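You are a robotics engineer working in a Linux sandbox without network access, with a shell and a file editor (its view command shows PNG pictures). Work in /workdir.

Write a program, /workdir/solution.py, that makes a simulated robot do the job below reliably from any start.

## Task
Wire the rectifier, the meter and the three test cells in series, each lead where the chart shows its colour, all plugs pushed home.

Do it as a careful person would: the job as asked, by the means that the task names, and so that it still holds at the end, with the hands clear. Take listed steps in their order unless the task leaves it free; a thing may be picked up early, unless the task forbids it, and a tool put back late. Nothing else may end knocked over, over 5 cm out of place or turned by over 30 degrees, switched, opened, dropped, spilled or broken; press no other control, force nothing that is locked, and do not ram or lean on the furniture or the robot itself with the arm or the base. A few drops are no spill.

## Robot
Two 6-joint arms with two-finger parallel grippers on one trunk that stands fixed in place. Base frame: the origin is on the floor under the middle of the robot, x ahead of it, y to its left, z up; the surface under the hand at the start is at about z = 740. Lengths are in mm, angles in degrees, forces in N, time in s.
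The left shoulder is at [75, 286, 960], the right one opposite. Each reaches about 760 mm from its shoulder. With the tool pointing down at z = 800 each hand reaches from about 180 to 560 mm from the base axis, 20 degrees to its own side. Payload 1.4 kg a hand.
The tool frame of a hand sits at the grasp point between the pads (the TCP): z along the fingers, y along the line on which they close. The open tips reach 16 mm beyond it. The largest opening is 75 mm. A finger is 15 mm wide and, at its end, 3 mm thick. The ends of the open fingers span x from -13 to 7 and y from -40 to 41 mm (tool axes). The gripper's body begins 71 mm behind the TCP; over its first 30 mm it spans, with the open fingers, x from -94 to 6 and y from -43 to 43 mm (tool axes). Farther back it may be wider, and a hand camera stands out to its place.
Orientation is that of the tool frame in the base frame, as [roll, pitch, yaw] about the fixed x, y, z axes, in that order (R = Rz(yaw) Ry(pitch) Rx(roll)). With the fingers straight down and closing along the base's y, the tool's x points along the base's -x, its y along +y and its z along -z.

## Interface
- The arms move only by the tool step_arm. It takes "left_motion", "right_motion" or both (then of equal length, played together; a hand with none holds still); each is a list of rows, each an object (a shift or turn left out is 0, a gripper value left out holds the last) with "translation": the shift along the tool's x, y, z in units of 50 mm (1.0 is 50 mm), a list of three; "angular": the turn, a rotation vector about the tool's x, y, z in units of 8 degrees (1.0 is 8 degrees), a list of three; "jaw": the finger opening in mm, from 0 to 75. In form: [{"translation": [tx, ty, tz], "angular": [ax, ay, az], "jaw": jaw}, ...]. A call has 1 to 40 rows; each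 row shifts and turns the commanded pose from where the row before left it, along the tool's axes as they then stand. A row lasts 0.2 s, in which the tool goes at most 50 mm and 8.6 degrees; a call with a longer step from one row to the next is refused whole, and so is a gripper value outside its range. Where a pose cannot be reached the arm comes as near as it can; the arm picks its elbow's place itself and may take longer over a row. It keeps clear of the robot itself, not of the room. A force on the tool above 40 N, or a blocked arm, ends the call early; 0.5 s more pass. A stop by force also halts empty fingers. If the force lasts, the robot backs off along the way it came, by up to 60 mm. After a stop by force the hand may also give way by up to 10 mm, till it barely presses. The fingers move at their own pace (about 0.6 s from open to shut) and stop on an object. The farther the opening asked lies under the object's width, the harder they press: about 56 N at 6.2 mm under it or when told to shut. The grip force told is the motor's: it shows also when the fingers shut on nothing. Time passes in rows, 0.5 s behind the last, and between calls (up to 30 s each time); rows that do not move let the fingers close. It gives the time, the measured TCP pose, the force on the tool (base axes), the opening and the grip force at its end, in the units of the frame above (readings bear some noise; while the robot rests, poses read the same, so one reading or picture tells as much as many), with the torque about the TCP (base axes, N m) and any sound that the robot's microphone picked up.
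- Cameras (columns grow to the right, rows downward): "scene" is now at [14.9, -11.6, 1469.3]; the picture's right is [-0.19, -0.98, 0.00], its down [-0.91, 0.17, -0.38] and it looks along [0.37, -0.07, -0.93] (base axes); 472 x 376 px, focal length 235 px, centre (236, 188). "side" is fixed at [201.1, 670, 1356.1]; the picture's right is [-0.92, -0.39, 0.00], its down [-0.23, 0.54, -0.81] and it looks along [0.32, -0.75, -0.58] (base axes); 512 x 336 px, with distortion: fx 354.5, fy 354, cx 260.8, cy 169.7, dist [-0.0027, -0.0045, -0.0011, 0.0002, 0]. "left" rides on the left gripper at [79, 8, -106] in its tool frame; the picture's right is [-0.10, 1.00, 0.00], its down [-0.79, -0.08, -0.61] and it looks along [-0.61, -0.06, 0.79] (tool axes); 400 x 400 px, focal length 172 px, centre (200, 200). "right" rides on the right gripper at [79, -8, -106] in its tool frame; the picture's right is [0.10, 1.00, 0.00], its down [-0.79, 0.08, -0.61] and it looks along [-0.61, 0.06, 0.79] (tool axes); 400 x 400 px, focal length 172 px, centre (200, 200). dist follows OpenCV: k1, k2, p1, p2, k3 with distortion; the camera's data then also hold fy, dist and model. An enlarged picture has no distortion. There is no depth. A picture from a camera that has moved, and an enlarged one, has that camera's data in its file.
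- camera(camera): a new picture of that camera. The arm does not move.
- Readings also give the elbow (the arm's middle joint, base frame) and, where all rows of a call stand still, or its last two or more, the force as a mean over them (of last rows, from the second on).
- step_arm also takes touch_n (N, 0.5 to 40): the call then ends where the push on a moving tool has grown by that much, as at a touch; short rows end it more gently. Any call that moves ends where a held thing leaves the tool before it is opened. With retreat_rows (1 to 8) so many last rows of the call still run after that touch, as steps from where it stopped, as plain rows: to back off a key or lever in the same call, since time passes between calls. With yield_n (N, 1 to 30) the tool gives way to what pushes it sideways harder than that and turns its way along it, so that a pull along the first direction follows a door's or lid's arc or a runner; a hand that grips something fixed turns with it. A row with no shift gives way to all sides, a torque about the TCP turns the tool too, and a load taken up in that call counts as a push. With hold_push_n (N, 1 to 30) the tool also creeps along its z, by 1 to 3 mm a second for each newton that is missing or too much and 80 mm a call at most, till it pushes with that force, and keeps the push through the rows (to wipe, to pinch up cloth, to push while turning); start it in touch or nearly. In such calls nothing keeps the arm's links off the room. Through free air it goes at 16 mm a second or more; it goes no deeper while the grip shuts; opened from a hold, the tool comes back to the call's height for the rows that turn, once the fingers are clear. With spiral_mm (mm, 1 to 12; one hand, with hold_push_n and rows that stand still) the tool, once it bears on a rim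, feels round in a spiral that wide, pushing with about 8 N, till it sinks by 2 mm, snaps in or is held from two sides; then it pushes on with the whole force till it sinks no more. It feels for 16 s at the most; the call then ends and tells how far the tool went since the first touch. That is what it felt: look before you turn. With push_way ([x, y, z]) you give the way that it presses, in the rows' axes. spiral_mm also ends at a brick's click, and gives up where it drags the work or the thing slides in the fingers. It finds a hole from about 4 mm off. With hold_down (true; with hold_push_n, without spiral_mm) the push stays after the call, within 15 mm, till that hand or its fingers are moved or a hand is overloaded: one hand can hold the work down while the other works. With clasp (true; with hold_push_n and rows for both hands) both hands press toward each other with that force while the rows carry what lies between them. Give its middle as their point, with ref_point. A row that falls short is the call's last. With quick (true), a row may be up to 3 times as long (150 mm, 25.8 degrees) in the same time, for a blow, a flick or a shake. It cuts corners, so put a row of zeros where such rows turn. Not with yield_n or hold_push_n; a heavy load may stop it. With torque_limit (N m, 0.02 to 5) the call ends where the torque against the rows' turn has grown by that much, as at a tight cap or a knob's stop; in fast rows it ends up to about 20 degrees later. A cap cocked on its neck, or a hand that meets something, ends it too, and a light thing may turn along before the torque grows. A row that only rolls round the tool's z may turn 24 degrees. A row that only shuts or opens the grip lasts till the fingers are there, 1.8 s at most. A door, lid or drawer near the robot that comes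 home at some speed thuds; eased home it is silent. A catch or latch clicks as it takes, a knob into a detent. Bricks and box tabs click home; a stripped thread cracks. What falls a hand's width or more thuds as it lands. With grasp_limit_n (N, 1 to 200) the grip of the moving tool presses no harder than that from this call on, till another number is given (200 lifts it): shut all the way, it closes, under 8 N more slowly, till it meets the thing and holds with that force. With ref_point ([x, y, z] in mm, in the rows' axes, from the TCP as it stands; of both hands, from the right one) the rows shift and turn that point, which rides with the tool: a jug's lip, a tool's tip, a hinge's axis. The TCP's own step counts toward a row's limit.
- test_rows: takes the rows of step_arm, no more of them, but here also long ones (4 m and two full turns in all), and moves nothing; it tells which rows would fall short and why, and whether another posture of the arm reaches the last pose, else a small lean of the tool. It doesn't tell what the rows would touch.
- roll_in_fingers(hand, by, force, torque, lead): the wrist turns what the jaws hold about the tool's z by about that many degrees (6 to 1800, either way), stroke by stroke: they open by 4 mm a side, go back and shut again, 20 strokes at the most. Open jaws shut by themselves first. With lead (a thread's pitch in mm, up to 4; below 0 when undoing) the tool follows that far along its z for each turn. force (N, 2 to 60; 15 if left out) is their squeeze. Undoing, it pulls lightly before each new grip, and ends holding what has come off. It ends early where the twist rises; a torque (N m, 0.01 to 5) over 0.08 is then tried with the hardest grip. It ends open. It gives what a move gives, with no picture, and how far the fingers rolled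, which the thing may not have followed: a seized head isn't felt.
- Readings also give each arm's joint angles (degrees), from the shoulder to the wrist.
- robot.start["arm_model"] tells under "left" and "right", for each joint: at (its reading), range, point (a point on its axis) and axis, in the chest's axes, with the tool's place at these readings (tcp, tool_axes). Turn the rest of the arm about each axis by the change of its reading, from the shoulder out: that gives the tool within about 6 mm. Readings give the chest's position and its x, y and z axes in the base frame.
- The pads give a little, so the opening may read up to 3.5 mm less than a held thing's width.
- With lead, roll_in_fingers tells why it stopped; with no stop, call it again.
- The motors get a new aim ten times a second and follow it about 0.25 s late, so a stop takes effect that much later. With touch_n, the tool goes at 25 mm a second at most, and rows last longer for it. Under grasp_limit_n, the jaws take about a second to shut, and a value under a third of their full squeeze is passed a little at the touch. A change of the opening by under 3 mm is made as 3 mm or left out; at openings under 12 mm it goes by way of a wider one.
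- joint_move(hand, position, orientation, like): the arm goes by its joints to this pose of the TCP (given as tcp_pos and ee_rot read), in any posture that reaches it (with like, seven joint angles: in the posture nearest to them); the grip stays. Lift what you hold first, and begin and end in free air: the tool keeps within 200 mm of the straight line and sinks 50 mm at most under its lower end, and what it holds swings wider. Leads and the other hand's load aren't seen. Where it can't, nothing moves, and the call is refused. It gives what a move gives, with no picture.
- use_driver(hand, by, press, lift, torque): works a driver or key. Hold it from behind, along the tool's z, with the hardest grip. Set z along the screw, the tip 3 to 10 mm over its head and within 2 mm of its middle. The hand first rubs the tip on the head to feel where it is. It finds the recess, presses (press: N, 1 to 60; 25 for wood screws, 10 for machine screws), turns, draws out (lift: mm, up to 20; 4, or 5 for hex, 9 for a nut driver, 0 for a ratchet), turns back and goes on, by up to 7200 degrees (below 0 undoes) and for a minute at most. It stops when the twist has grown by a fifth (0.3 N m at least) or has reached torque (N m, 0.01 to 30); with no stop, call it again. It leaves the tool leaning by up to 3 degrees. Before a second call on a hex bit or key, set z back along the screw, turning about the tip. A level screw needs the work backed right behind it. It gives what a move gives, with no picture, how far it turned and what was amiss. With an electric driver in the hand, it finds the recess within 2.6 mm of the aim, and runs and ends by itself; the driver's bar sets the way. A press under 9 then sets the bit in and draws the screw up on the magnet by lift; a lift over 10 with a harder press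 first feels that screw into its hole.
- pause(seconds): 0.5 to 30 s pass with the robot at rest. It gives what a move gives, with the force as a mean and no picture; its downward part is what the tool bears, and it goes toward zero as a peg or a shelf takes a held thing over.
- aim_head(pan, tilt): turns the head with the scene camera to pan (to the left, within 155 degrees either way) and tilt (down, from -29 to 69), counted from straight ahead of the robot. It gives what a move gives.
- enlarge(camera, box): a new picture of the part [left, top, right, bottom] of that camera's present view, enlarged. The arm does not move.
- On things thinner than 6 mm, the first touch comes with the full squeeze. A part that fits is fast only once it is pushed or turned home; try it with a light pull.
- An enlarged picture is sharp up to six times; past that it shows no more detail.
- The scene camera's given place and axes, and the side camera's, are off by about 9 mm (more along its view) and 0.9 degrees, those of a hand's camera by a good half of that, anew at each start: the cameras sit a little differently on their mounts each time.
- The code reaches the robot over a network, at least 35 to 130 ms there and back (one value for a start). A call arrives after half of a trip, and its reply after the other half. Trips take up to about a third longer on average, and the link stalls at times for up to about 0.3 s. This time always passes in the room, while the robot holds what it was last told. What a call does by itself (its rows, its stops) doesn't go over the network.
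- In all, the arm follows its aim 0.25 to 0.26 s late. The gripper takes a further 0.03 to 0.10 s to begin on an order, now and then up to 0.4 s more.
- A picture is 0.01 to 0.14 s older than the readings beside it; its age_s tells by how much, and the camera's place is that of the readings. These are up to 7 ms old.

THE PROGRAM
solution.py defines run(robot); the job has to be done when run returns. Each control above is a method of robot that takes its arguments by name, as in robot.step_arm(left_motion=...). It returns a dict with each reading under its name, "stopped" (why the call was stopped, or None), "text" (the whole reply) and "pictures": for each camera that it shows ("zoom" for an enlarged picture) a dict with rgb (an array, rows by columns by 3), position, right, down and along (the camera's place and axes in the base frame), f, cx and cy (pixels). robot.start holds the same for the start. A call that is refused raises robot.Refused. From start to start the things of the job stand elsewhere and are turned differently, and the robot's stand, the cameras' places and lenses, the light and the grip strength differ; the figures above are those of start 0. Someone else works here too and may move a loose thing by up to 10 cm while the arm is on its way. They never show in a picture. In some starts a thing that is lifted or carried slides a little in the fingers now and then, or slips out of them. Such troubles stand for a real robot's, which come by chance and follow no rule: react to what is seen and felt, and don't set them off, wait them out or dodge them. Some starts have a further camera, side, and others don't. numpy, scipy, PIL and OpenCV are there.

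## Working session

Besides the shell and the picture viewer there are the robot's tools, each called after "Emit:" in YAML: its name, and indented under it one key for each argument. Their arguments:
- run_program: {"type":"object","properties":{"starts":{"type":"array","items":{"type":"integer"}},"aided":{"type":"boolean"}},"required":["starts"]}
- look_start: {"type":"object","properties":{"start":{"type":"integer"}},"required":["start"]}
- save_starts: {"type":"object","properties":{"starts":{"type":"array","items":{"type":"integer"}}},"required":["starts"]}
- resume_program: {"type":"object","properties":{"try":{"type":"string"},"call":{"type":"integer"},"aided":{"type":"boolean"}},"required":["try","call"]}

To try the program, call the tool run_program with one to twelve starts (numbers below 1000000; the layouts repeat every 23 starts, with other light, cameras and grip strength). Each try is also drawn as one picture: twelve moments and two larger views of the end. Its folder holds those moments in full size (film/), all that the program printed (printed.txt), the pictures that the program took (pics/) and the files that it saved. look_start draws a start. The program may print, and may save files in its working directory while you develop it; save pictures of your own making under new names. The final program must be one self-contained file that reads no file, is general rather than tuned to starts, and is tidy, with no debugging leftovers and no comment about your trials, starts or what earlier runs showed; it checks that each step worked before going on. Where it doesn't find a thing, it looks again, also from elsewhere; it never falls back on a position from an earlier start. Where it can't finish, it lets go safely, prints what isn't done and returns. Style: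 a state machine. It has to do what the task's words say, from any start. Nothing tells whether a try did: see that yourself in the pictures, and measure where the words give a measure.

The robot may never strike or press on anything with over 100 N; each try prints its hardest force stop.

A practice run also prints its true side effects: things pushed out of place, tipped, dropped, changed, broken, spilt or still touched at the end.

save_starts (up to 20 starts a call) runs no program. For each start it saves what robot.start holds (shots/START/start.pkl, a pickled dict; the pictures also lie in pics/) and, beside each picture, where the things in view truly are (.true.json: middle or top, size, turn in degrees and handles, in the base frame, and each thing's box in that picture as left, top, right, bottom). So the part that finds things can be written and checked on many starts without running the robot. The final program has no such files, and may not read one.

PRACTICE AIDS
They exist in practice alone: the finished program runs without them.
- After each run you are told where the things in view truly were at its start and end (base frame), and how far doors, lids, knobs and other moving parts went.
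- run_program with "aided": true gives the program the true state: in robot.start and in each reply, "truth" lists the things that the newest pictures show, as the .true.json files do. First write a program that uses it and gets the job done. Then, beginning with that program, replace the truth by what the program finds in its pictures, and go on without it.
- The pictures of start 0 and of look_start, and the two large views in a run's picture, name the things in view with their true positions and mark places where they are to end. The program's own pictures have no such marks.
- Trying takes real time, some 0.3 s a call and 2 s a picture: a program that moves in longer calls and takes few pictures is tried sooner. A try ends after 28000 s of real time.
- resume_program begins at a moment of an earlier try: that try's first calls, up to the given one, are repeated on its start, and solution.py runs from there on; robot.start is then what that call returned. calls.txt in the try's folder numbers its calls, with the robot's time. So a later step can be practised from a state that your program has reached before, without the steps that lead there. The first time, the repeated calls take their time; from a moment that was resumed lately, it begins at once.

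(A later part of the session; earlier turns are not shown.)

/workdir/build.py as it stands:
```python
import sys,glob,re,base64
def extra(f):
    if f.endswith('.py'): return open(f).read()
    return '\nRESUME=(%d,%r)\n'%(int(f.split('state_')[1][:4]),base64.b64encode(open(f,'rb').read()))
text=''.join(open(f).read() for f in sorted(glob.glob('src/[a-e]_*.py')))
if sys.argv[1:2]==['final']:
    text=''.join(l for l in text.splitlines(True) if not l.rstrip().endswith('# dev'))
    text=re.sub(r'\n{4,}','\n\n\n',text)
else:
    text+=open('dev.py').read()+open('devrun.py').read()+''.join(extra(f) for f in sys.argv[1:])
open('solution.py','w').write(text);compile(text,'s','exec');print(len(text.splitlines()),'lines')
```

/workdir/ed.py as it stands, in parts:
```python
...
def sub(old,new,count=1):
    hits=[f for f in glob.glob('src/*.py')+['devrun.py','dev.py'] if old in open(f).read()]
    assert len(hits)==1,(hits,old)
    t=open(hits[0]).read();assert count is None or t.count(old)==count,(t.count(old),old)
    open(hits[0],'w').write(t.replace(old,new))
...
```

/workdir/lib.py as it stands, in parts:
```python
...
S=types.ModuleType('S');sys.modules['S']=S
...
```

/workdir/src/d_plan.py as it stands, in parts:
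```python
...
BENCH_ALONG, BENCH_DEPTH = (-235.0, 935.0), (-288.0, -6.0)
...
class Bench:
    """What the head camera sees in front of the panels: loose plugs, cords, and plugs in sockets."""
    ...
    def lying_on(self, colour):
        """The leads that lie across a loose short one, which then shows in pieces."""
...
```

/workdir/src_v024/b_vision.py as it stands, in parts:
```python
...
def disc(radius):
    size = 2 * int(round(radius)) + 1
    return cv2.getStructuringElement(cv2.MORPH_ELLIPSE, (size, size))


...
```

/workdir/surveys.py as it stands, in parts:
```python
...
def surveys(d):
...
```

```bash
cd /workdir; cat src/d_plan.py
```

```text
# ---------------------------------------------------------------------------------- planning

BENCH_ALONG, BENCH_DEPTH = (-235.0, 935.0), (-288.0, -6.0)
PANEL_TOP, JAR_TOP, JAR_DEPTH = TABLE_Z + 100, TABLE_Z + 150, 30.0
WORK_TILT = 38.0
FINGER_DROP = 16.3  # how far the fingers' ends lie below the TCP
HOVER = 70.0
WALL_ALONG = 835.0  # as far right as hand and wrist may go: a wall stands by the bench
WRIST = np.array([0.0, 0.0, -200.0])
LAY_DEPTH = -65.0  # where a plug's tip is laid down
SHORT_BY = (0.0, 20.0, 45.0)
HANG_Z, TOUCH_Z = TABLE_Z + 330, TABLE_Z + 260  # TCP heights: a short lead hangs free, touches the table


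def holding(plug, tilt, skew=0.0):
    """The tool's pose round a level plug."""
    axes = tool_axes(plug.yaw + skew, tilt)
    rise = FINGER_DROP - LYING_HEIGHT
    return Pose(plug.point(PINCH) - axes[:, 2] * rise / np.cos(np.radians(tilt)), axes)


def plug_at(row, along, depth, z=TABLE_Z + LYING_HEIGHT):
    """A plug that points at the panels, with its tip at this place."""
    return Plug("", row.point(along, depth - BODY_MIDDLE, z), row.yaw)


class Bench:
    """What the head camera sees in front of the panels: loose plugs, cords, and plugs in sockets."""

    def __init__(self, views, row, wiring, snapped, doubted):
        """snapped are the sockets at which a plug has snapped in, doubted the plugs that gave trouble."""
        self.row = row
        plugged = {socket: plug for colour, sockets in wiring.items() for socket in sockets
                   if (plug := self.plug_in(views, colour, socket))}
        self.filled = {socket: plug for socket, plug in plugged.items()
                       if socket in snapped and row.measure(plug.point(0))[1] > HOME_DEPTH - 3.7}
        self.standing = {socket: plug for socket, plug in plugged.items() if socket not in self.filled}
        middle = row.point(np.mean(BENCH_ALONG), np.mean(BENCH_DEPTH), TABLE_Z + LYING_HEIGHT)
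        self.sheet = sheet = Sheet(views, middle, row.rightward, -row.inward,
                                   (np.ptp(BENCH_ALONG) + 40, np.ptp(BENCH_DEPTH) + 60), 1.0)
        height, width = sheet.clear.shape
        self.along, self.depth = row.measure(sheet.place(np.stack(np.meshgrid(np.arange(width), np.arange(height)), -1)))
        table = ((self.along > BENCH_ALONG[0]) & (self.along < BENCH_ALONG[1])
                 & (self.depth > BENCH_DEPTH[0]) & (self.depth < BENCH_DEPTH[1])).astype(np.uint8)
        for socket in plugged:
            ends = sheet.cell([row.point(SOCKET_SPACING[socket], depth) for depth in (0, HOME_DEPTH - SLEEVE_END)])
            cv2.line(table, *(tuple(np.int32(end)) for end in ends), 0, 18)
        self.cords, self.loose = {}, {}
        for colour, sockets in wiring.items():
            finder = PlugFinder(sheet, colour, 1.0)
            self.cords[colour] = (finder.stain > 0.3) & (table > 0)
            wanted = len(set(sockets) - set(plugged))
            self.loose[colour] = sorted(finder.search(table) if wanted else [],
                                        key=lambda plug: 0.1 * sum(map(plug.overlaps, doubted)) - plug.score)[:wanted]
        snap("bench", sheet, polys=[p for plugs in self.loose.values() for plug in plugs for p in plug_polys(sheet, plug)])  # dev
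        log("bench", "unseen", snapped - set(self.filled), "standing", list(self.standing), *[(p.colour, np.round(row.measure(p.middle)).astype(int).tolist(), round(p.yaw), round(p.score, 2)) for ps in self.loose.values() for p in ps])  # dev
        rims = [(-2.0, z) for z in np.arange(TABLE_Z, PANEL_TOP + 1, 10)] + [(14.0, PANEL_TOP), (JAR_DEPTH, JAR_TOP),
                                                                             (JAR_DEPTH, (PANEL_TOP + JAR_TOP) / 2)]
        self.obstacles = np.array(
            [[*row.point(along, depth, z), 0.0] for along in np.arange(-50, 735, 12.0) for depth, z in rims]
            + [[*row.point(SOCKET_SPACING[socket], depth), BODY_RADIUS] for socket in self.filled
               for depth in np.arange(HOME_DEPTH - SLEEVE_END, 0, 6)])

    def plug_in(self, views, colour, socket):
        """The plug of this colour that is seen in a socket, or None."""
        guess = plug_at(self.row, SOCKET_SPACING[socket], HOME_DEPTH - 4, SOCKET_Z)
        sheet = Sheet(views, guess.middle, self.row.rightward, -self.row.inward, (70, 110), 0.5)
        plug = PlugFinder(sheet, colour, 1.0).fit(replace(guess, colour=colour), 8, 0)
        along, depth = self.row.measure(plug.point(0))
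        log(" seat", socket, plug.score, along - SOCKET_SPACING[socket], depth) if plug.score > 0.2 else 0  # dev
        return plug if plug.score > LEAST_SCORE and abs(along - SOCKET_SPACING[socket]) < 6 else None

    def hangs(self, colour):
        """Whether the cord between a lead's loose plugs runs off the table."""
        ends = [self.row.measure(plug.middle)[0] for plug in self.loose[colour]]
        between = (self.along[0] > min(ends) + 30) & (self.along[0] < max(ends) - 30)
        log(" on table", self.cords[colour].any(axis=0)[between].mean())  # dev
        return between.any() and self.cords[colour].any(axis=0)[between].mean() < 0.5

    def lying_on(self, colour):
        """The leads that lie across a loose short one, which then shows in pieces."""
        vivid = np.ptp(self.sheet.rgb, axis=2) * self.cords[colour]
        if len(self.loose[colour]) < 2 or not vivid.any():
            return []
        _, pieces = cv2.connectedComponents(np.uint8(vivid > 0.55 * np.median(vivid[vivid > 0])))
        large = np.flatnonzero(np.bincount(pieces.ravel())[1:] > 60) + 1
        gaps = sum(cv2.dilate(np.uint8(pieces == piece), disc(8)) for piece in large) > 1
        shares = {other: (cords & gaps).sum() for other, cords in self.cords.items() if other != colour}
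        log(" lying on", colour, len(large), shares) if len(large) > 1 else 0  # dev
        return [other for other, share in shares.items() if share > 8]

    def covered(self, colours, left, right, depth=-200.0):
        """The area that these leads cover in front of a stretch of the row."""
        strip = (self.along > left) & (self.along < right) & (self.depth > depth)
        return sum(int((self.cords[colour] & strip).sum()) for colour in colours)

    def cords_by(self, plug, behinds, lefts):
        """Whether there is a cord at each of these places beside a plug: on its left, and on its right."""
        points = plug.frame.world([[[-behind, side * left, -3.0] for behind in behinds for left in lefts]
                                   for side in (1, -1)])
        cells = np.clip(np.round(self.sheet.cell(points)).astype(int), 0, np.array(self.along.shape[::-1]) - 1)
        return sum(cords[cells[..., 1], cells[..., 0]] for cords in self.cords.values()) > 0

    def clutter(self, plug, opening):
        """How much lies where the fingers' ends would close, or across the plug, from 0 to 1.5."""
        under_fingers = self.cords_by(plug, np.arange(PINCH - 10, PINCH + 10, 2), np.arange(9.5, opening / 2 + 5))
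        across = self.cords_by(plug, np.arange(-8, BODY_REAR), [10.0, 13.0]).sum(axis=1) > 4
        return under_fingers.mean() + 0.5 * across.all()

    def clearance(self, pose, hull):
        """How far the hand keeps from the devices and the seated plugs, coming down to a pose."""
        return min(((pose.shifted(rise * UP).local(self.obstacles[:, :3]) @ hull[:, :3].T + hull[:, 3]).max(axis=1)
                    - self.obstacles[:, 3]).min() for rise in (0, 15, 30))


@dataclass
class Move:
    """A hand takes a plug to a socket or, if there is none, lays it down so far along the row."""
    hand: Hand
    plug: Plug
    along: float
    socket: int = None
    rest_to: int = 0  # 1 or -1: the lead is lifted whole, and laid out to the right or to the left
    cost: float = 0.0
    short_by: float = 0.0  # how much nearer to the robot it is laid out, to stay in reach
    tilt: float = WORK_TILT
    skew: float = 0.0
    opening: float = 30.0
    source: int = None  # the socket in which the plug stands, if it does


class Planner:
    """Chooses the next moves.

    The long lead will lie across the short ones, so it goes last, unless it could be sent to the
    floor: where it hangs over the table's edge, or lies on a lead that has to be lifted. Both of
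    its ends are gripped before one is moved.
    """

    GRASPS = [(tilt, skew) for tilt in (WORK_TILT, 42.0, 34.0, 20.0, 0.0) for skew in (0, 12, -12, 24, -24, 40, -40)]

    def __init__(self, hands, row, wiring):
        self.hands, self.row, self.wiring = hands, row, wiring
        self.long = max(wiring, key=lambda colour: np.ptp(SOCKET_SPACING[list(wiring[colour])]))
        self.hulls = {opening: hand_hull(opening) for opening in (30.0, 21.0)}
        self.failures = []
        self.tested = {}

    def choose(self, bench, stuck):
        """The moves to make together: one, or one for each end of the long lead. Empty if there is none.

        stuck says that the last look showed no move, so that rougher ones are called for.
        """
        self.bench = bench
        if bench.standing:
            return self.socket_moves(bench.standing, unplug=False)
        missing = {colour: [k for k in sockets if k not in bench.filled] for colour, sockets in self.wiring.items()}
        long = missing.pop(self.long)
        begun = {colour: sockets[0] for colour, sockets in missing.items() if len(sockets) == 1}
        fresh = {colour: bench.lying_on(colour) for colour, sockets in missing.items() if len(sockets) == 2}
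        at_risk = len(bench.loose[self.long]) == 2 and (bench.hangs(self.long) or self.long in sum(fresh.values(), []))
        long_now = len(long) == 1 or at_risk or not (begun or fresh)
        moves = long_now and self.long_moves(long) or self.short_moves(begun, fresh)
        if stuck and not moves:
            moves = self.rescue_moves(begun, fresh) or self.long_moves(long)
        return moves

    def short_moves(self, begun, fresh):
        """Finishes a lead, or begins one whose place is free, or clears a lead out of another's way.

        begun gives the free socket of each half-plugged lead, fresh what lies on each loose one.
        """
        blockers = {colour: {other for other in fresh if other != colour and (
            other in fresh[colour] or self.bench.covered([other], *self.stretch(colour)) > 60)} for colour in fresh}
        for goals in ([goal for colour, socket in begun.items() for goal in self.last_goals(colour, socket)],
                      [goal for colour in fresh if not blockers[colour] for goal in self.first_goals(colour)],
                      [goal for colour in fresh if any(colour in others for others in blockers.values())
                       for goal in self.parking_goals(colour)],
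                      [goal for colour in fresh for goal in self.first_goals(colour)]):
            move = self.cheapest(replace(goal, cost=goal.cost + 15 * bool(fresh.get(goal.plug.colour))) for goal in goals)
            if move:
                return [move]
        return []

    def rescue_moves(self, begun, fresh):
        """Lifts a lead that has an end out of sight or reach by its other end, and lays it out afresh."""
        move = self.cheapest(goal for colour in fresh for plug in self.bench.loose[colour]
                             for socket, rest_to in zip(self.wiring[colour], (1, -1))
                             for goal in self.goals_for(plug, socket, rest_to, self.hands) if goal.socket is None)
        seated = {socket: plug for socket, plug in self.bench.filled.items() if plug.colour in begun}
        return [move] if move else self.socket_moves(seated, unplug=True)

    def socket_moves(self, plugs, unplug):
        """Takes one of these plugs that stand in sockets, to push it home or to pull it out."""
        for (socket, plug), short_by in itertools.product(plugs.items(), SHORT_BY):
            for hand in self.hands if plug.middle[1] > 0 else self.hands[::-1]:
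                move = Move(hand, plug, SOCKET_SPACING[socket], socket, source=socket)
                if unplug:
                    rest_to = 1 if socket == self.wiring[plug.colour][0] else -1
                    move = replace(move, socket=None, rest_to=rest_to, short_by=short_by)
                if self.reachable(hand, holding(plug, move.tilt), *self.route(move)):
                    log("plan", hand.name, plug.colour, "from", socket, "->", move.along, move.socket, "rest", move.rest_to)  # dev
                    return [move]
        return []

    def long_moves(self, sockets):
        ends = sorted(self.bench.loose[self.long], key=lambda plug: -plug.middle[1])
        if not sockets or len(ends) < len(sockets):
            return []
        hands = [[hand] for hand in self.hands] if len(sockets) == 2 else [self.hands]
        moves = [self.cheapest(self.goals_for(plug, socket, 0, choice)) for plug, socket, choice in zip(ends, sockets, hands)]
        return moves if all(moves) else []

    def stretch(self, colour):
        left, right = SOCKET_SPACING[list(self.wiring[colour])]
        return left - 22, right + 22

    def ends(self, colour):
        """A loose lead's plugs, each with the side (1 for right) on which its U curves away."""
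        plugs = self.bench.loose[colour]
        if len(plugs) < 2:
            return []
        leftward = np.cross(UP, bearing(plugs[0].yaw) + bearing(plugs[1].yaw))
        return list(zip(sorted(plugs, key=lambda plug: -plug.point(SLEEVE_END) @ leftward), (1, -1)))

    def crowding(self, colour, along, rest_to):
        """The cost of laying a lead out over the others."""
        left, right = sorted([along - 25 * rest_to, along + (LEAD_WIDTH + 25) * rest_to])
        short = [other for other in self.wiring if other not in (colour, self.long)]
        return (self.bench.covered([self.long], left, right) / 100 + self.bench.covered(short, left, right, -250) / 50
                if rest_to else 0.0)

    def goals_for(self, plug, socket, rest_to, hands):
        """Ways to get a plug to a socket: straight there, or laid down on the way."""
        along = SOCKET_SPACING[socket]
        between = self.row.measure(np.zeros(3))[0] - rest_to * LEAD_WIDTH / 2
        places = [(along, socket, 0), (along, None, 12)] + [(between + side, None, 24) for side in (0, 40, -40) if rest_to]
        for place, into, cost in places:
            cost += self.crowding(plug.colour, place, rest_to)
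            for hand, short_by in itertools.product(hands, SHORT_BY if rest_to else (0,)):
                yield Move(hand, plug, place, into, rest_to, cost + short_by / 5, short_by)

    def first_goals(self, colour):
        return [goal for plug, rest_to in self.ends(colour)
                for goal in self.goals_for(plug, self.wiring[colour][rest_to < 0], rest_to, self.hands)]

    def last_goals(self, colour, socket):
        return [goal for plug in self.bench.loose[colour] for goal in self.goals_for(plug, socket, 0, self.hands)]

    def parking_goals(self, colour):
        """Places for a lead that is in the way: free, and clear of the other short leads' sockets."""
        others = [other for other in self.wiring if other not in (colour, self.long)]
        aim = np.mean(self.stretch(colour))
        for left in np.arange(BENCH_ALONG[0] + 45, BENCH_ALONG[1] - 45 - LEAD_WIDTH, 25):
            low, high = left - 30, left + LEAD_WIDTH + 30
            if (all(high < first or low > last for first, last in map(self.stretch, others))
                    and self.bench.covered(others, low, high, -250) < 60):
                cost = self.crowding(colour, left, 1) + abs(left - aim) / 100
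                for (plug, rest_to), hand in itertools.product(self.ends(colour), self.hands):
                    yield Move(hand, plug, left + LEAD_WIDTH * (rest_to < 0), None, rest_to, cost)

    def cheapest(self, goals):
        """Of all the grasps for these goals, the best one that the arm can carry out."""
        moves, costs = [], {}
        for goal, (tilt, skew) in itertools.product(goals, self.GRASPS):
            if goal.socket is not None and tilt < WORK_TILT - 5:
                continue
            key = (id(goal.plug), goal.hand, tilt, skew)
            if key not in costs:
                costs[key] = min(self.grasp_cost(goal.hand, goal.plug, tilt, skew, opening) for opening in self.hulls)
            cost, opening = costs[key]
            if cost < np.inf:
                stretching = sum(max(0.0, 40 - goal.hand.side * place[1]) / 30
                                 for place in (goal.plug.middle, self.row.point(goal.along)))
                moves.append(replace(goal, cost=goal.cost + cost + stretching, tilt=tilt, skew=skew, opening=opening))
        for move in sorted(moves, key=lambda move: move.cost):
            grasp = holding(move.plug, move.tilt, move.skew)
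            around = [grasp.shifted(sway * unit(grasp.place - move.hand.chain.points[0]) - 6 * UP) for sway in (-9, 9)]
            if (self.reachable(move.hand, *self.route(move))
                    and self.reachable(move.hand, grasp.raised_to(TRAVEL_Z + 10), grasp.shifted(35 * UP), *around)):
                log("plan", move.hand.name, move.plug.colour, np.round(self.row.measure(move.plug.middle)), round(move.plug.yaw), "->", move.along, move.socket, "rest", move.rest_to, move.short_by, "cost", move.cost, "tilt", move.tilt, "skew", move.skew, "jaw", move.opening)  # dev
                return move
        return None

    def grasp_cost(self, hand, plug, tilt, skew, opening):
        clearance = self.bench.clearance(holding(plug, tilt, skew), self.hulls[opening])
        if clearance < 0 or hand.side * plug.middle[1] < -130:
            return np.inf, opening
        failed = sum(4 + 4 * (move.hand is hand) + 4 * (move.tilt == tilt and move.skew == skew)
                     for move in self.failures if np.linalg.norm(move.plug.middle - plug.middle) < 15)
        return (abs(tilt - WORK_TILT) / 5 + (skew / 16) ** 2 + (30 - opening) / 9 + max(0.0, 8 - clearance)
                + 25 * self.bench.clutter(plug, opening) + failed), opening

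    def route(self, move):
        """The poses that a move has to reach once it holds its plug."""
        goal = (plug_at(self.row, move.along, LAY_DEPTH) if move.socket is None
                else plug_at(self.row, move.along, HOME_DEPTH + 12, SOCKET_Z))
        end = holding(goal, move.tilt)
        if not move.rest_to:
            return [end]
        return [lifting(self.row, holding(move.plug, move.tilt), end.axes), *laying_out(self.row, move, end.axes), end]

    def reachable(self, hand, *poses):
        key = (hand, *(np.round(np.r_[pose.place, 100 * pose.axes.ravel()]).tobytes() for pose in poses))
        if key not in self.tested:
            farthest = self.row.measure([pose.world([np.zeros(3), WRIST]) for pose in poses])[0].max()
            self.tested[key] = farthest < WALL_ALONG and hand.reaches(*poses)
        return self.tested[key]


def lifting(row, grasp, axes):
    """The pose above a grasp at which a short lead hangs free."""
    return Pose(row.point(row.measure(grasp.place)[0], -105, HANG_Z), axes)


def laying_out(row, move, axes):
    """The poses that lower a hanging lead so that it takes its U shape again before the sockets."""
    inner = move.along + move.rest_to * 47
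    return [Pose(row.point(inner, -25 - 2 * move.short_by, HANG_Z), axes),
            Pose(row.point(inner, -25 - move.short_by, TOUCH_Z), axes),
            Pose(row.point(move.along, -115 - move.short_by / 2, TABLE_Z + 62), axes)]
```

```bash
cd /workdir; sed -n 1,250p src/e_job.py
```

```text
# ---------------------------------------------------------------------------------- the job

HEAD_AIMS = ((-8, 56), (-8, 50), (0, 60), (-16, 56))
MOST_MOVES, MOST_SETBACKS = 45, 10
PARK_ALONG = 790.0
CARRY_Z = TABLE_Z + 95
PROBE_FORCES, HOME_FORCES, PULL_FORCES = (3, 6, 10, 10, 10, 7, 4), (21.0, 23.0), (-5, -10, -15, -15, -15, -8)
FIRST_TOUCH = 2.5  # how deep the pin seems to be when it first bears on a socket
STUCK_DEPTH = 10.0  # how deep it is when it sticks
SEARCH = ((0, 0), (0, 0), (0, 1.8), (0, -1.8), (1.8, 0), (-1.8, 0), (0, 3.2), (0, -3.2))  # (right, up)


class State(Enum):
    PREPARE = auto()
    FIND_ROW = auto()
    CALIBRATE = auto()
    READ_CHART = auto()
    SURVEY = auto()
    PLAN = auto()
    PICK = auto()
    CARRY = auto()
    LINE_UP = auto()
    FEEL_IN = auto()
    PUSH_HOME = auto()
    TAKE_UP = auto()
    REGRIP = auto()
    UNPLUG = auto()
    DRAW_OUT = auto()
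    LET_GO = auto()
    LAY_DOWN = auto()
    RECOVER = auto()
    FINISH = auto()
    DONE = auto()


@dataclass
class Attempt:
    """A held plug on its way into a socket."""
    hand: Hand
    socket: int
    hole: np.ndarray
    tries: int = 0
    jams: int = 0
    aim: np.ndarray = None  # where the pin is pushed: the hole, or a little beside it
    touch: np.ndarray = None  # where its tip was when it first bore on the socket


class Job:
    """The state machine. Each state's method does one step, checks it and names the next state."""

    def __init__(self, robot):
        self.robot = robot
        self.state = State.PREPARE
        self.hands = [Hand(robot, name) for name in ("left", "right")]
        self.head_turns = 0
        self.head = self.head_row = None
        self.head_error = Pose(np.zeros(3), np.eye(3))
        self.row = self.wiring = self.planner = self.bench = None
        self.snapped = set()
        self.stuck = False
        self.moves = []
        self.current = self.attempt = None
        self.moves_made = self.setbacks = 0

    def run(self):
        while self.state is not State.DONE:
            dev_state(self)  # dev
            try:
                self.state = getattr(self, self.state.name.lower())()
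            except (Trouble, self.robot.Refused) as trouble:
                log("TROUBLE", self.state.name, trouble)  # dev
                self.setbacks += 1
                self.state = State.FINISH if self.setbacks > MOST_SETBACKS else State.RECOVER

    # ------------------------------------------------------------------------------ states

    def prepare(self):
        """Parks the hands and finds where their cameras sit, by the look of the fingers."""
        for hand in self.hands:
            hand.travel(Pose(np.array([300.0, 300 * hand.side, TABLE_Z + 190]), tool_axes(0, 0)))
            shots = []
            for opening in (60, 20):
                hand.set_jaw(opening)
                shots.append((hand.look(box=[140, 130, 260, 250]), hand.opening))
            shift = find_camera_shift(shots)
            if shift is None:
                raise Trouble(f"the {hand.name} camera does not show its fingers")
            hand.camera_shift = hand.camera_shift + shift
            self.park(hand)
        return State.FIND_ROW

    def find_row(self):
        """Finds the sockets with the head camera."""
        self.turn_head()
        guess = Row(np.array([520.0, 260.0, SOCKET_Z]), 0.0)
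        self.head_row = find_row(self.bench_views(guess, 70), guess)
        if self.head_row is None:
            raise Trouble("the head camera does not show the sockets")
        self.row = Row(self.head_row.point(0, z=SOCKET_Z), self.head_row.yaw)
        return State.CALIBRATE

    def calibrate(self):
        """Looks at the sockets from many poses, which tells the arms' offsets and the row's true place."""
        seen_row, sightings = self.row, []
        middle = self.row.measure(np.zeros(3))[0]
        spans = ((20.0, min(middle + 20, 300.0)), (SOCKET_SPACING[-1] - 20, middle + 40))
        for hand, span in zip(self.hands, spans):
            for stations in (((-150, 830, 38, 0),), ((-115, 900, 20, 15), (-75, 797, 38, 0))):
                for along, (depth, z, tilt, yaw) in itertools.product(np.linspace(*span, 3), stations):
                    pose = Pose(self.row.point(along, depth, z), tool_axes(self.row.yaw - hand.side * yaw, tilt))
                    if hand.reaches(pose):
                        hand.travel(pose, height=z + 30 if sightings and sightings[-1].hand is hand else TRAVEL_Z, jaw=75)
                        sightings += self.sight(hand, along)
                span = span[::-1]
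                if sightings:
                    self.row, misses = calibrate(self.hands, sightings, seen_row)
            self.park(hand)
            if sum(seen.hand is hand and np.median(miss) < 3 for seen, miss in zip(sightings, misses)) < 5:
                raise Trouble(f"the {hand.name} camera did not find the sockets")
        self.align_head()
        return State.READ_CHART

    def read_chart(self):
        corners = [self.row.point(along, 190, TABLE_Z + rise) for along in (0, 2 * ROW_MIDDLE) for rise in (120, 420)]
        self.wiring = read_wiring(self.look_from_head(corners), self.row)
        if self.wiring is None:
            raise Trouble("the chart cannot be read")
        self.planner = Planner(self.hands, self.row, self.wiring)
        return State.SURVEY

    def survey(self):
        """Looks over the bench with the hands out of the way, and checks the seated plugs."""
        for hand in self.hands:
            self.park(hand)
        self.bench = Bench(self.bench_views(self.row), self.row, self.wiring, self.snapped,
                           [move.plug for move in self.planner.failures])
        self.snapped -= set(self.bench.standing)
        return State.PLAN

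    def plan(self):
        if len(self.bench.filled) == len(SOCKET_NAMES) or self.moves_made >= MOST_MOVES:
            return State.FINISH
        self.moves = self.planner.choose(self.bench, self.stuck)
        self.stuck = not self.moves
        if self.stuck:
            self.turn_head()
            raise Trouble("no loose plug is both in sight and in reach")
        self.moves_made += 1
        return State.PICK if self.moves[0].source is None else State.TAKE_UP

    def pick(self):
        """Grips the plug of each move. None is lifted till all are held."""
        for move in self.moves:
            self.current = move
            self.grasp(move)
        return State.CARRY

    def carry(self):
        move = self.current = self.moves[0]
        hand = move.hand
        axes = tool_axes(self.row.yaw, hand.grip.tilt)
        lifted = hand.pose.raised_to(CARRY_Z)
        if move.rest_to:
            hanging, *lowering = laying_out(self.row, move, axes)
            hand.move(lifted, lifting(self.row, lifted, axes), hanging)
            self.robot.pause(seconds=2)
            self.check_hold(hand)
            hand.move(*lowering, pace=15.0)
        else:
            depth = LAY_DEPTH if move.socket is None else -30
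            ahead = self.tip_at(hand, self.row.point(move.along, depth))
            hand.move(lifted, ahead.raised_to(CARRY_Z), ahead, pace=25.0)
        self.check_hold(hand)
        if move.socket is None:
            return State.LAY_DOWN
        self.attempt = Attempt(hand, move.socket, self.row.holes()[move.socket])
        return State.LINE_UP

    def line_up(self):
        """Measures how the plug sits in the fingers, and brings its pin just before the hole."""
        attempt, hand, inward = self.attempt, self.attempt.hand, self.row.inward
        if attempt.tries == len(SEARCH):
            raise Trouble(f"the {hand.grip.colour} plug does not go into {SOCKET_NAMES[attempt.socket]}")
        bias = np.array(SEARCH[attempt.tries]) @ [self.row.rightward, UP]
        attempt.tries += 1
        hand.settle(self.tip_at(hand, attempt.hole - 20 * inward - 12 * UP), 2.0, hand.grip.tip)
        self.check_hold(hand)
        view = self.look_at_tip(hand, 34)
        dev_view("grip", view, hand)  # dev
        grip, score = fit_grip(view, hand.grip)
        log(" fit_grip", hand.grip.frame.local(grip.tip), "tilt", hand.grip.tilt, grip.tilt, "score", score, dev_truth(grip.colour, view.tool @ grip.frame))  # dev
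        if score < 0.4 or not 30 < grip.tilt < 48:
            raise Trouble(f"the {grip.colour} plug sits badly in the fingers")
        hand.grip = grip
        for reach in (8, 3, 2, 2):
            seen = find_hole(view, grip, attempt.hole, self.row.yaw, SOCKET_DISCS[attempt.socket], reach)
            log(" hole", None if seen is None else seen - attempt.hole, "tip", hand.tip - attempt.hole, dev_truth(grip.colour, view.tool @ grip.frame))  # dev
            attempt.hole = attempt.hole if seen is None else seen
            attempt.aim = attempt.hole + bias
            if np.linalg.norm(np.cross(attempt.aim - hand.tip, inward)) < 1.0:
                break
            hand.settle(self.tip_at(hand, attempt.aim - 10 * inward), 0.9, grip.tip)
            view = self.look_at_tip(hand, 20)
            dev_view("near", view, hand)  # dev
        return State.FEEL_IN

    def feel_in(self):
        """Touches the socket and pushes lightly: a pin that has found the hole sinks in."""
        attempt, hand, inward = self.attempt, self.attempt.hand, self.row.inward
        hand.heard_snap = False
        attempt.touch = attempt.aim
        hand.move(self.tip_at(hand, attempt.aim + 6 * inward), pace=2.5, touching=True)
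        log(" approach", hand.tip - attempt.aim)  # dev
        attempt.touch = attempt.aim + self.sunk() * inward
        hand.press(self.tip_at(hand, attempt.touch + 5 * inward), inward, PROBE_FORCES)
        log(" probe", hand.tip - attempt.touch, hand.opening)  # dev
        return State.PUSH_HOME if self.sunk() > 4.2 or hand.heard_snap else State.DRAW_OUT

    def push_home(self):
        """Pushes firmly. A plug that goes in askew sticks short of home, so the last push follows a new grip."""
        attempt, hand, inward = self.attempt, self.attempt.hand, self.row.inward
        seat = hand.pose.shifted(4 * inward)
        for force in HOME_FORCES:
            hand.press(seat, inward, np.r_[np.linspace(8, force, 4), force, force, np.linspace(force, 0, 6)])
            log(" push", force, hand.tip - attempt.touch, hand.opening, hand.heard_snap)  # dev
            if attempt.socket in self.snapped:
                return State.LET_GO
            if hand.heard_snap:
                self.snapped.add(attempt.socket)
                return State.REGRIP
            if self.sunk() < 6:
                return State.DRAW_OUT
        attempt.jams += 1
        return State.REGRIP if attempt.jams % 4 else State.DRAW_OUT

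    def take_up(self):
        """Brings the open hand over a plug that stands in a socket."""
        move = self.current = self.moves[0]
        hand, hole = move.hand, self.row.holes()[move.source]
        hand.travel(holding(move.plug, move.tilt).shifted(25 * UP), jaw=move.opening)
        hand.heard_snap = False
        self.attempt = Attempt(hand, move.source, hole, aim=hole)
        return State.REGRIP

    def regrip(self):
        """Lets a plug that stands in its socket come straight, and grips it squarely."""
        attempt, hand, inward = self.attempt, self.attempt.hand, self.row.inward
        tip = attempt.aim + (HOME_DEPTH if attempt.socket in self.snapped else STUCK_DEPTH) * inward
        plug = Plug(self.current.plug.colour, tip - BODY_MIDDLE * inward, self.row.yaw)
```

```bash
cd /workdir; sed -n 250,480p src/e_job.py; cat dev.py devrun.py
```

```text
        plug = Plug(self.current.plug.colour, tip - BODY_MIDDLE * inward, self.row.yaw)
        hand.grip = attempt.touch = None
        hand.set_jaw(20)
        if hand.settle(holding(plug, self.current.tilt), 1.2) > 4:
            raise Trouble(f"the {hand.name} hand does not get round the {plug.colour} plug")
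        self.close_on(hand, plug.colour, tip)
        attempt.touch = attempt.aim + FIRST_TOUCH * inward
        return State.UNPLUG if self.current.socket is None else State.PUSH_HOME

    def unplug(self):
        """Pulls a seated plug straight out."""
        attempt, hand = self.attempt, self.attempt.hand
        hand.press(hand.pose, self.row.inward, PULL_FORCES)
        log(" pull", hand.tip - attempt.touch, hand.opening)  # dev
        if self.sunk() > 3:
            raise Trouble(f"the {hand.grip.colour} plug does not come out")
        self.snapped.discard(attempt.socket)
        self.attempt = None
        hand.move(self.tip_at(hand, attempt.hole - 30 * self.row.inward), pace=15.0)
        self.check_hold(hand)
        return State.CARRY

    def draw_out(self):
        """Draws the pin back for a new try. A plug that holds fast is home after all."""
        attempt, inward = self.attempt, self.row.inward
        if not self.comes_out():
            return State.LET_GO
        attempt.hole = attempt.hole + np.clip((attempt.touch - attempt.aim) @ inward - FIRST_TOUCH, -6, 3) * inward
        attempt.touch = None
        return State.LINE_UP

    def let_go(self):
        self.leave_in_socket()
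        return self.next_move()

    def lay_down(self):
        self.put_down(self.current.hand, self.current.along)
        return self.next_move()

    def recover(self):
        """Puts down what is held, and starts again from the last thing known for sure."""
        if self.current:
            self.planner.failures.append(self.current)
        self.moves, self.current = [], None
        self.free_hands()
        return State.PREPARE if self.planner is None else State.SURVEY

    def finish(self):
        with suppress(Trouble, self.robot.Refused):
            self.free_hands()
        home = self.bench.filled if self.bench else {}
        missing = [name for socket, name in enumerate(SOCKET_NAMES) if socket not in home]
        print("No plug is home in: " + ", ".join(missing) if missing else "All plugs are home, as the chart shows them.")
        return State.DONE

    def next_move(self):
        self.moves, self.current = self.moves[1:], None
        return State.CARRY if self.moves else State.SURVEY

    # ------------------------------------------------------------------------------ looking

    def turn_head(self):
        pan, tilt = HEAD_AIMS[self.head_turns % len(HEAD_AIMS)]
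        self.head_turns += 1
        self.robot.aim_head(pan=pan, tilt=tilt)
        self.head = View(self.robot.camera(camera="scene")["pictures"]["scene"])

    def look_from_head(self, points):
        reply = self.robot.enlarge(camera="scene", box=zoom_box(self.head.camera @ self.head_error, self.head.lens, points))
        view = View(reply["pictures"]["zoom"])
        view.camera = view.camera @ self.head_error
        dev_look(None, reply, view)  # dev
        return view

    def bench_views(self, row, margin=25):
        borders = np.linspace(*BENCH_ALONG, 4)
        return [self.look_from_head([row.point(along, depth, z) for along in (left - margin, right + margin)
                                     for depth, z in ((BENCH_DEPTH[0] - margin, TABLE_Z), (margin, SOCKET_Z))])
                for left, right in zip(borders, borders[1:])]

    def align_head(self):
        """Corrects the head camera's place so that it sees the row where the hands found it."""
        seen_from = self.head_row.frame().inverse() @ self.head.camera @ self.head_error
        self.head_error = self.head.camera.inverse() @ self.row.frame() @ seen_from

    def sight(self, hand, along):
        near = np.flatnonzero(np.abs(SOCKET_SPACING - along) < 215)
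        view = hand.look([self.row.point(SOCKET_SPACING[k] + side, 0, SOCKET_Z + side) for k in near for side in (-45, 45)])
        found, rays = sight_sockets([view], self.row, near, (-15, 15), np.arange(-5e-4, 5.5e-4, 1e-4), (45, 45))
        DUMP.append(("sight", hand.name, hand.readings, hand.mount.place + hand.camera_shift, found, rays @ view.tool.axes))  # dev
        return [Sighting(hand, hand.readings, found, rays @ view.tool.axes)] if len(found) >= 3 else []

    def refind(self, hand, plug, reach, turn):
        """Finds a plug again with the hand camera."""
        plug = replace(plug, middle=np.r_[plug.middle[:2], hand.floor + LYING_HEIGHT])
        half = np.array([22 + reach, 42 + reach])
        view = hand.look(plug.middle + (half * [[1, 1], [1, -1], [-1, 1], [-1, -1]]) @ plug.frame.axes.T[[1, 0]])
        dev_view("refind", view, hand, plug)  # dev
        sheet = Sheet([view], plug.middle, bearing(plug.yaw - 90), -bearing(plug.yaw), 2 * half, 0.5)
        found = PlugFinder(sheet, plug.colour, 0.7).fit(plug, reach, turn, pull=0.001)
        snap("plug", sheet, text="%.2f" % found.score, polys=plug_polys(sheet, found))  # dev
        log(" refind", "shift", (found.middle - plug.middle) @ plug.frame.axes, "yaw", wrapped(found.yaw - plug.yaw), "score", found.score, dev_truth(found.colour, found.frame))  # dev
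        if found.score < LEAST_SCORE:
            raise Trouble(f"the {plug.colour} plug is not where it was")
        return found

    def look_at_tip(self, hand, around):
        offsets = np.array([[-around, -around], [around, around], [-around, around], [around, -around]])
        return hand.look(hand.tip + offsets @ [self.row.rightward, UP])

    def check_hold(self, hand):
        if not 8.0 < hand.opening < 12.8:
            raise Trouble(f"the {hand.name} hand does not hold a plug by its body ({hand.opening} mm)")

    # ------------------------------------------------------------------------------ handling

    def park(self, hand):
        """Takes a hand out of the head camera's way; the right one keeps off the wall by the bench."""
        y = 460.0 * hand.side if hand.side > 0 or self.row is None else self.row.point(PARK_ALONG)[1]
        pose = Pose(np.array([260.0, y, TABLE_Z + 260]), tool_axes(0, 0))
        if np.linalg.norm(hand.pose.place - pose.place) > 30:
            hand.travel(pose)

    def tip_at(self, hand, point):
        """The tool's pose that has the held plug level, square to the panels, with its tip here."""
        axes = tool_axes(self.row.yaw, hand.grip.tilt)
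        return Pose(point - axes @ hand.grip.tip, axes)

    def touch_down(self, hand, pose):
        """Lowers the hand onto the table at this pose. Gives the table's height as felt."""
        hand.settle(pose.shifted(14 * UP), 1.5)
        for below in (5, 9, 13):
            target = pose.shifted(-below * UP)
            hand.move(target, pace=2.5, touching=True)
            felt = hand.pose.place[2] - FINGER_DROP
            log(" touch", below, "above target", hand.pose.place - target.place, "floor", felt)  # dev
            if felt > TABLE_Z + 2 * LYING_HEIGHT:
                raise Trouble(f"the {hand.name} hand came down on something")
            if hand.pose.place[2] > target.place[2] + 2.2:
                DUMP.append(("floor", hand.name, hand.readings))  # dev
                return felt
        raise Trouble(f"the {hand.name} hand does not feel the table")

    def grasp(self, move):
        """Closes in on a plug under the hand camera's guidance, and grips it with the fingers on the table.

        The camera tells the plug's place only with the table's height, so it looks again if that was wrong.
        """
        hand = move.hand
        hand.travel(holding(move.plug, move.tilt, move.skew).shifted(HOVER * UP), jaw=50)
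        plug = self.refind(hand, move.plug, 24, 18)
        for reach in (6, 14):
            above = holding(plug, move.tilt, move.skew).shifted(36 * UP)
            hand.move(above, jaw=move.opening, pace=20.0)
            hand.settle(above, 2.0)
            plug = self.refind(hand, plug, reach, 6)
            expected, hand.floor = hand.floor, self.touch_down(hand, holding(plug, move.tilt, move.skew))
            if abs(hand.floor - expected) < 3:
                break
        hand.move(hand.pose.shifted(-1.0 * UP), pace=10.0, touching=True)
        pinch = np.r_[plug.point(PINCH)[:2], hand.floor + LYING_HEIGHT]
        self.close_on(hand, plug.colour, pinch + PINCH * bearing(plug.yaw + move.skew))

    def close_on(self, hand, colour, tip):
        """Shuts the fingers on a level plug that has its tip here."""
        hand.set_jaw(0)
        self.check_hold(hand)
        hand.grip = Grip(colour, hand.pose.local(tip) * [1, 0, 1], hand.pose.tilt)
        log(" grip", hand.grip, hand.opening)  # dev

    def sunk(self):
        """How far the held plug has gone in since it touched the socket."""
        return (self.attempt.hand.tip - self.attempt.touch) @ self.row.inward

    def comes_out(self):
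        """Pulls the held plug straight back, lightly. False if it holds fast."""
        hand, inward, touch = self.attempt.hand, self.row.inward, self.attempt.touch
        hand.move(self.tip_at(hand, touch + self.sunk() * inward), pace=8.0, touching=True)
        for back in (11, 20):
            hand.move(self.tip_at(hand, touch - back * inward), pace=5.0, touching=True)
            log(" back", hand.tip - touch)  # dev
            if self.sunk() < -4:
                return True
        return False

    def leave_in_socket(self):
        """Takes the load off a plug that is home, opens the fingers and draws them out backward."""
        hand = self.attempt.hand
        self.snapped.add(self.attempt.socket)
        self.attempt = hand.grip = None
        hand.move(hand.pose.shifted(-1 * self.row.inward), pace=8.0, touching=True)
        hand.set_jaw(26)
        here = hand.pose
        hand.move(here.shifted(-45 * here.axes[:, 2]), pace=15.0)

    def put_down(self, hand, along):
        pose = self.tip_at(hand, self.row.point(along, LAY_DEPTH, hand.floor + LYING_HEIGHT))
        hand.settle(pose.shifted(15 * UP), 3.0)
        hand.move(pose.shifted(-3 * UP), pace=2.5, touching=True)
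        hand.set_jaw(26)
        hand.grip = None
        hand.move(hand.pose.shifted(50 * UP), pace=15.0)

    def free_hands(self):
        """Lays down the plugs that are still held, lifts the hands off and parks them."""
        attempt = self.attempt
        if attempt and attempt.touch is not None and attempt.hand.opening > 2:
            with suppress(Trouble):
                if attempt.hand.heard_snap or not self.comes_out():
                    self.leave_in_socket()
                attempt.touch = None
            if attempt.touch is not None:
                attempt.hand.grip = None
        self.attempt = None
        for hand in self.hands:
            if hand.grip and hand.opening > 2 and hand.pose.place[2] > hand.floor + FINGER_DROP + 10:
                with suppress(Trouble):
                    along = self.row.measure(hand.tip)[0]
                    hand.move(self.tip_at(hand, self.row.point(along, LAY_DEPTH, hand.tip[2])), pace=15.0)
                    self.put_down(hand, along)
            hand.grip = None
            hand.set_jaw(30)
        for hand in self.hands:
            with suppress(Trouble):
                self.park(hand)


def run(robot):
    Job(robot).run()
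# ---- dev helpers
import pickle, time, os
np.set_printoptions(precision=2, suppress=True, linewidth=220)
FIT=[];VERBOSE=False; LOG=[None]; SNAPS=[]
def fmt(a):
    if isinstance(a,(float,np.floating)): return '%.2f'%a
    return str(a)
def log(*a):
    if LOG[0] is not False: print(*[fmt(x) for x in a],file=LOG[0])
def snap(tag,sheet,circles=(),text='',polys=()):
    im=np.clip(sheet.rgb,0,255);im=(255*(im/max(60,np.percentile(im,99.5))).clip(0,1)**.8).astype(np.uint8).copy()
    im[sheet.clear==0]=im[sheet.clear==0]*0.6+np.array([40,0,40])
    k=240/max(im.shape[:2]) if max(im.shape[:2])<500 else 1
    im=cv2.resize(im,None,fx=k,fy=k)
    for c,r in circles: cv2.circle(im,tuple(np.int32(((np.asarray(c)+.5)*k-.5)*16)),int(r*k*16),(0,255,255),1,cv2.LINE_AA,4)
    for p in polys: cv2.polylines(im,[cv2.convexHull(np.int32(((p+.5)*k-.5)*16))],True,(0,255,255),1,cv2.LINE_AA,4)
    cv2.putText(im,'%d %s %s'%(len(SNAPS),tag,text),(2,12),0,.4,(255,255,0),1)
    SNAPS.append((tag,im))
def plug_polys(sheet,plug):
    f=Pose(plug.point(0),np.c_[bearing(plug.yaw),bearing(plug.yaw+90),UP])
    return [sheet.cell(f.world(p)) for p in plug_rings()[:2]]

# ---- dev run hooks
MOVES=True; SEATS=True; TRUTH=[[]]; T0=[time.time(),0.0]; LOOKS=[]; DUMP=[]
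def dev_time(): return 'real %.0f sim %.0f snap %d'%(time.time()-T0[0],T0[1],len(SNAPS))
def dev_reply(hand,reply):
    T0[1]=reply['time']
    heard=[l for l in reply['text'].split('\n') if 'heard' in l]
    if heard or reply['stopped']: log('  !!',hand.name,heard,reply['stopped'])
    if 'short' in reply['text']: log('TEXT',reply['text'][reply['text'].find('right_elbow'):].replace('\n',' / '))
def dev_look(hand,reply,view):
    if reply.get('truth'): TRUTH[0]=reply['truth']
def dev_view(tag,view,hand,plug=None):
    g=hand.grip or Grip(plug.colour,plug.middle,plug.yaw)
    DUMP.append(("view",tag,hand.name,dict(rgb=view.rgb.astype(np.uint8),clear=view.clear>0,camera=(view.camera.place,view.camera.axes),tool=(view.tool.place,view.tool.axes),focal=view.focal,centre=view.centre),(g.colour,g.tip,g.tilt),TRUTH[0]))
def dev_truth(colour,frame):
    ps=[t for t in TRUTH[0] if t['name']==colour+' plug']
    if not ps: return ''
    c=frame.world([-28,0,0]);t=min(ps,key=lambda t:np.linalg.norm(np.array(t['centre'])-c))
    yaw=np.degrees(np.arctan2(frame.axes[1,0],frame.axes[0,0]))
    return '| true-est %s dyaw %.0f tilt %s estpitch %.0f'%(np.round(np.array(t['centre'])-c,1),wrapped(t['yaw']+90-yaw),t['tilt'],np.degrees(np.arcsin(frame.axes[2,0])))
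_snap=snap
def snap(*a,**k):
    _snap(*a,**k);tag,im=SNAPS[-1]
    cv2.imwrite('s%03d_%s.jpg'%(len(SNAPS)-1,tag),im[...,::-1],[cv2.IMWRITE_JPEG_QUALITY,88]);SNAPS[-1]=(tag,None)
import io,base64,zlib,copy
RESUME=None; HOOK=None
class Counting:
    def __init__(s,robot,n=0): s._r=robot;s.n=n;s.start=robot.start;s.Refused=robot.Refused
    def __getattr__(s,name):
        f=getattr(s._r,name)
        def call(**k):
            s.n+=1;s.last=f(**k);return s.last
        return call
class P(pickle.Pickler):
    def persistent_id(s,o):
        if isinstance(o,Counting): return ('robot',)
        if isinstance(o,State): return ('state',o.name)
        if isinstance(o,type) and globals().get(o.__name__) is o and o.__module__==Job.__module__: return ('class',o.__name__)
        if isinstance(o,np.ndarray) and o.size>20000: return ('big',o.shape)
class U(pickle.Unpickler):
    def persistent_load(s,p):
        return s.robot if p[0]=='robot' else State[p[1]] if p[0]=='state' else globals()[p[1]] if p[0]=='class' else np.zeros(p[1],np.float32)
def dev_state(job):
    log('==',job.state.name,'call',job.robot.n,dev_time())
    if job.state.name in('SURVEY','PICK','LINE_UP','CARRY','RECOVER'):
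        b=io.BytesIO();P(b).dump(job);open('state_%04d_%s.pkl'%(job.robot.n,job.state.name),'wb').write(zlib.compress(b.getvalue()))
    if HOOK: HOOK(job)
def run(robot):
    LOG[0]=open('log.txt','w',buffering=1);T0[0]=time.time()
    try:
        if RESUME:
            u=U(io.BytesIO(zlib.decompress(base64.b64decode(RESUME[1]))));u.robot=Counting(robot,RESUME[0]);job=u.load();job.setbacks=0;job.__dict__={'stuck':False,'snapped':job.__dict__.get('home'),**job.__dict__}
            for h in job.hands: h.__dict__={**HAND_DEFAULTS,**h.__dict__}
        else: job=Job(Counting(robot))
        job.run()
    except Exception:
        import traceback;log(traceback.format_exc());raise
    finally: pickle.dump((DUMP,robot.start.get('arm_model'),robot.start.get('truth')),open('dump.pkl','wb'))
    log('END',dev_time())
HAND_DEFAULTS={'heard_snap':False,'base_shift':np.zeros(3)}
```

```bash
cd /workdir; cat t30.py; cat surveys.py; cat lib.py; nproc
```

```text
from surveys import *
import multiprocessing as mp
def one(d):
    o=[]
    try:
      for a,job,vs in surveys(d):
        b=S.Bench(vs,job.row,job.wiring,job.home,[])
        for c in S.COLOURS[:4]:
            if b.lying_on(c): o.append('%d:%s<%s'%(a,c,','.join(b.lying_on(c))))
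        for ps in b.loose.values():
            for p in ps:
                if b.clutter(p,30)>=.5: o.append('%d:x%s%d'%(a,p.colour[:3],job.row.measure(p.middle)[0]))
    except Exception as e: o.append(repr(e))
    return d[5:]+' '+' '.join(o[:14])
if __name__=='__main__':
    for l in mp.Pool(2).map(one,sorted(glob.glob('runs/024_*'))): print(l)
from lib import *
import re,io,zlib,json,os
def pic(f):
    j=json.load(open(f));j['rgb']=cv2.imread(f[:-4]+'png')[...,::-1];return j
def job_at(d,n,name='SURVEY'):
    u=S.U(io.BytesIO(zlib.decompress(open('%s/state_%04d_%s.pkl'%(d,n,name),'rb').read())));u.robot=None;return u.load()
def surveys(d):
    L=open(d+'/log.txt').read()
    calls=[int(l.split()[0]) for l in open(d+'/calls.txt') if l.rstrip().endswith('enlarge')]
    files=sorted(glob.glob(d+'/pics/*_zoom.json'),key=lambda f:int(f.split('/')[-1].split('_')[0]));assert len(files)==len(calls),(len(files),len(calls))
    F=dict(zip(calls,files))
    for a,b in re.findall(r'== SURVEY call (\d+)[^=]*== PLAN call (\d+)',L):
        a,b=int(a),int(b);job=job_at(d,a)
        vs=[S.View(pic(F[n])) for n in range(b-2,b+1)]
        for v in vs: v.camera=v.camera@job.head_error
        yield a,job,vs
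import pickle,glob,sys,numpy as np,cv2,types
S=types.ModuleType('S');sys.modules['S']=S
exec(compile(open('solution.py').read(),'solution.py','exec'),S.__dict__)
S.snap=S._snap;S.LOG[0]=False
def mkview(d):
    v=S.View.__new__(S.View);v.rgb=d['rgb'].astype(np.float32);v.clear=d['clear'].astype(np.float32)
    v.camera=S.Pose(*d['camera']);v.tool=S.Pose(*d['tool']);v.focal=d['focal'];v.centre=d['centre'];return v
def views(pattern):
    for f in sorted(glob.glob(pattern+'/dump.pkl')):
        for r in pickle.load(open(f,'rb'))[0]:
            if r[0]=='view': yield f.split('/')[1],r[1],r[2],mkview(r[3]),S.Grip(*r[4]),r[5]
2
```

```bash
cd /workdir; python3 build.py; cat > t31.py <<'E'
from surveys import *
import sys
d=sys.argv[1];colour=sys.argv[2]
for a,job,vs in surveys(d):
    b=S.Bench(vs,job.row,job.wiring,getattr(job,'home',set()),[])
    S.LOG[0]=None
    print(b.lying_on(colour))
    im=np.clip(b.sheet.rgb*1.3,0,255).astype(np.uint8)
    m=im.copy();m[b.cords['black']]=(255,0,255);m[b.cords[colour]]=(0,255,255)
    cv2.imwrite('v/a.png',np.vstack([im,m])[...,::-1])
    break
E
python3 t31.py runs/024_start44 blue
```

```text
1677 lines
 lying on blue 2 {'red': np.int64(0), 'yellow': np.int64(0), 'green': np.int64(0), 'black': np.int64(0)}
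[]
```

View /workdir/v/a.png

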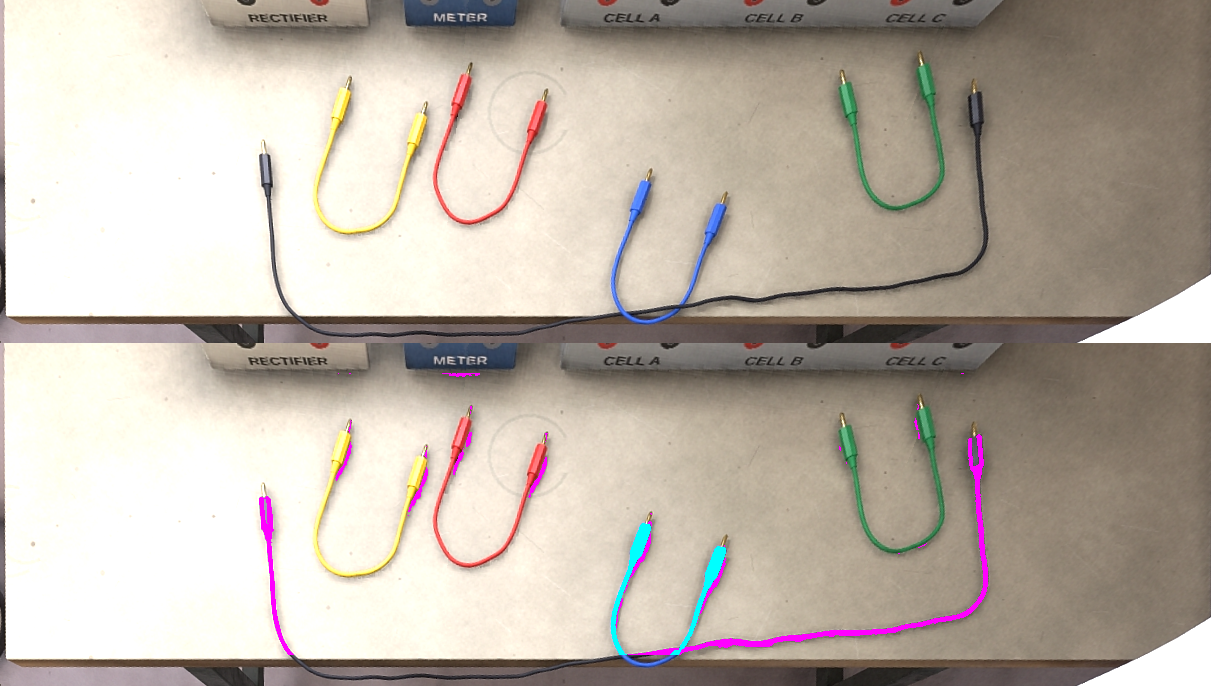

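```bash
cd /workdir; cat ed.py; cat > p13.py <<'E'
from ed import *
sub('''        gaps = sum(cv2.dilate(np.uint8(pieces == piece), disc(8)) for piece in large) > 1
''','''        near = sum(cv2.dilate(np.uint8(pieces == piece), disc(8)) for piece in large)
        gaps = near > np.where(self.depth < BENCH_DEPTH[0] + 12, 0, 1)
''')
sub('''"""The leads that lie across a loose short one, which then shows in pieces."""''','''"""The leads that lie across a loose short one: between its pieces, or where it leaves the table."""''')
E
python3 p13.py; python3 build.py; python3 t31.py runs/024_start44 blue
```

```text
import glob
def sub(old,new,count=1):
    hits=[f for f in glob.glob('src/*.py')+['devrun.py','dev.py'] if old in open(f).read()]
    assert len(hits)==1,(hits,old)
    t=open(hits[0]).read();assert count is None or t.count(old)==count,(t.count(old),old)
    open(hits[0],'w').write(t.replace(old,new))
def between(a,b,new):
    hits=[f for f in glob.glob('src/*.py') if a in open(f).read()]
    assert len(hits)==1,(hits,a)
    t=open(hits[0]).read();i=t.index(a);j=t.index(b,i+len(a)) if b else len(t)
    open(hits[0],'w').write(t[:i]+new+t[j:])
1678 lines
 lying on blue 2 {'red': np.int64(0), 'yellow': np.int64(0), 'green': np.int64(0), 'black': np.int64(82)}
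['black']
```

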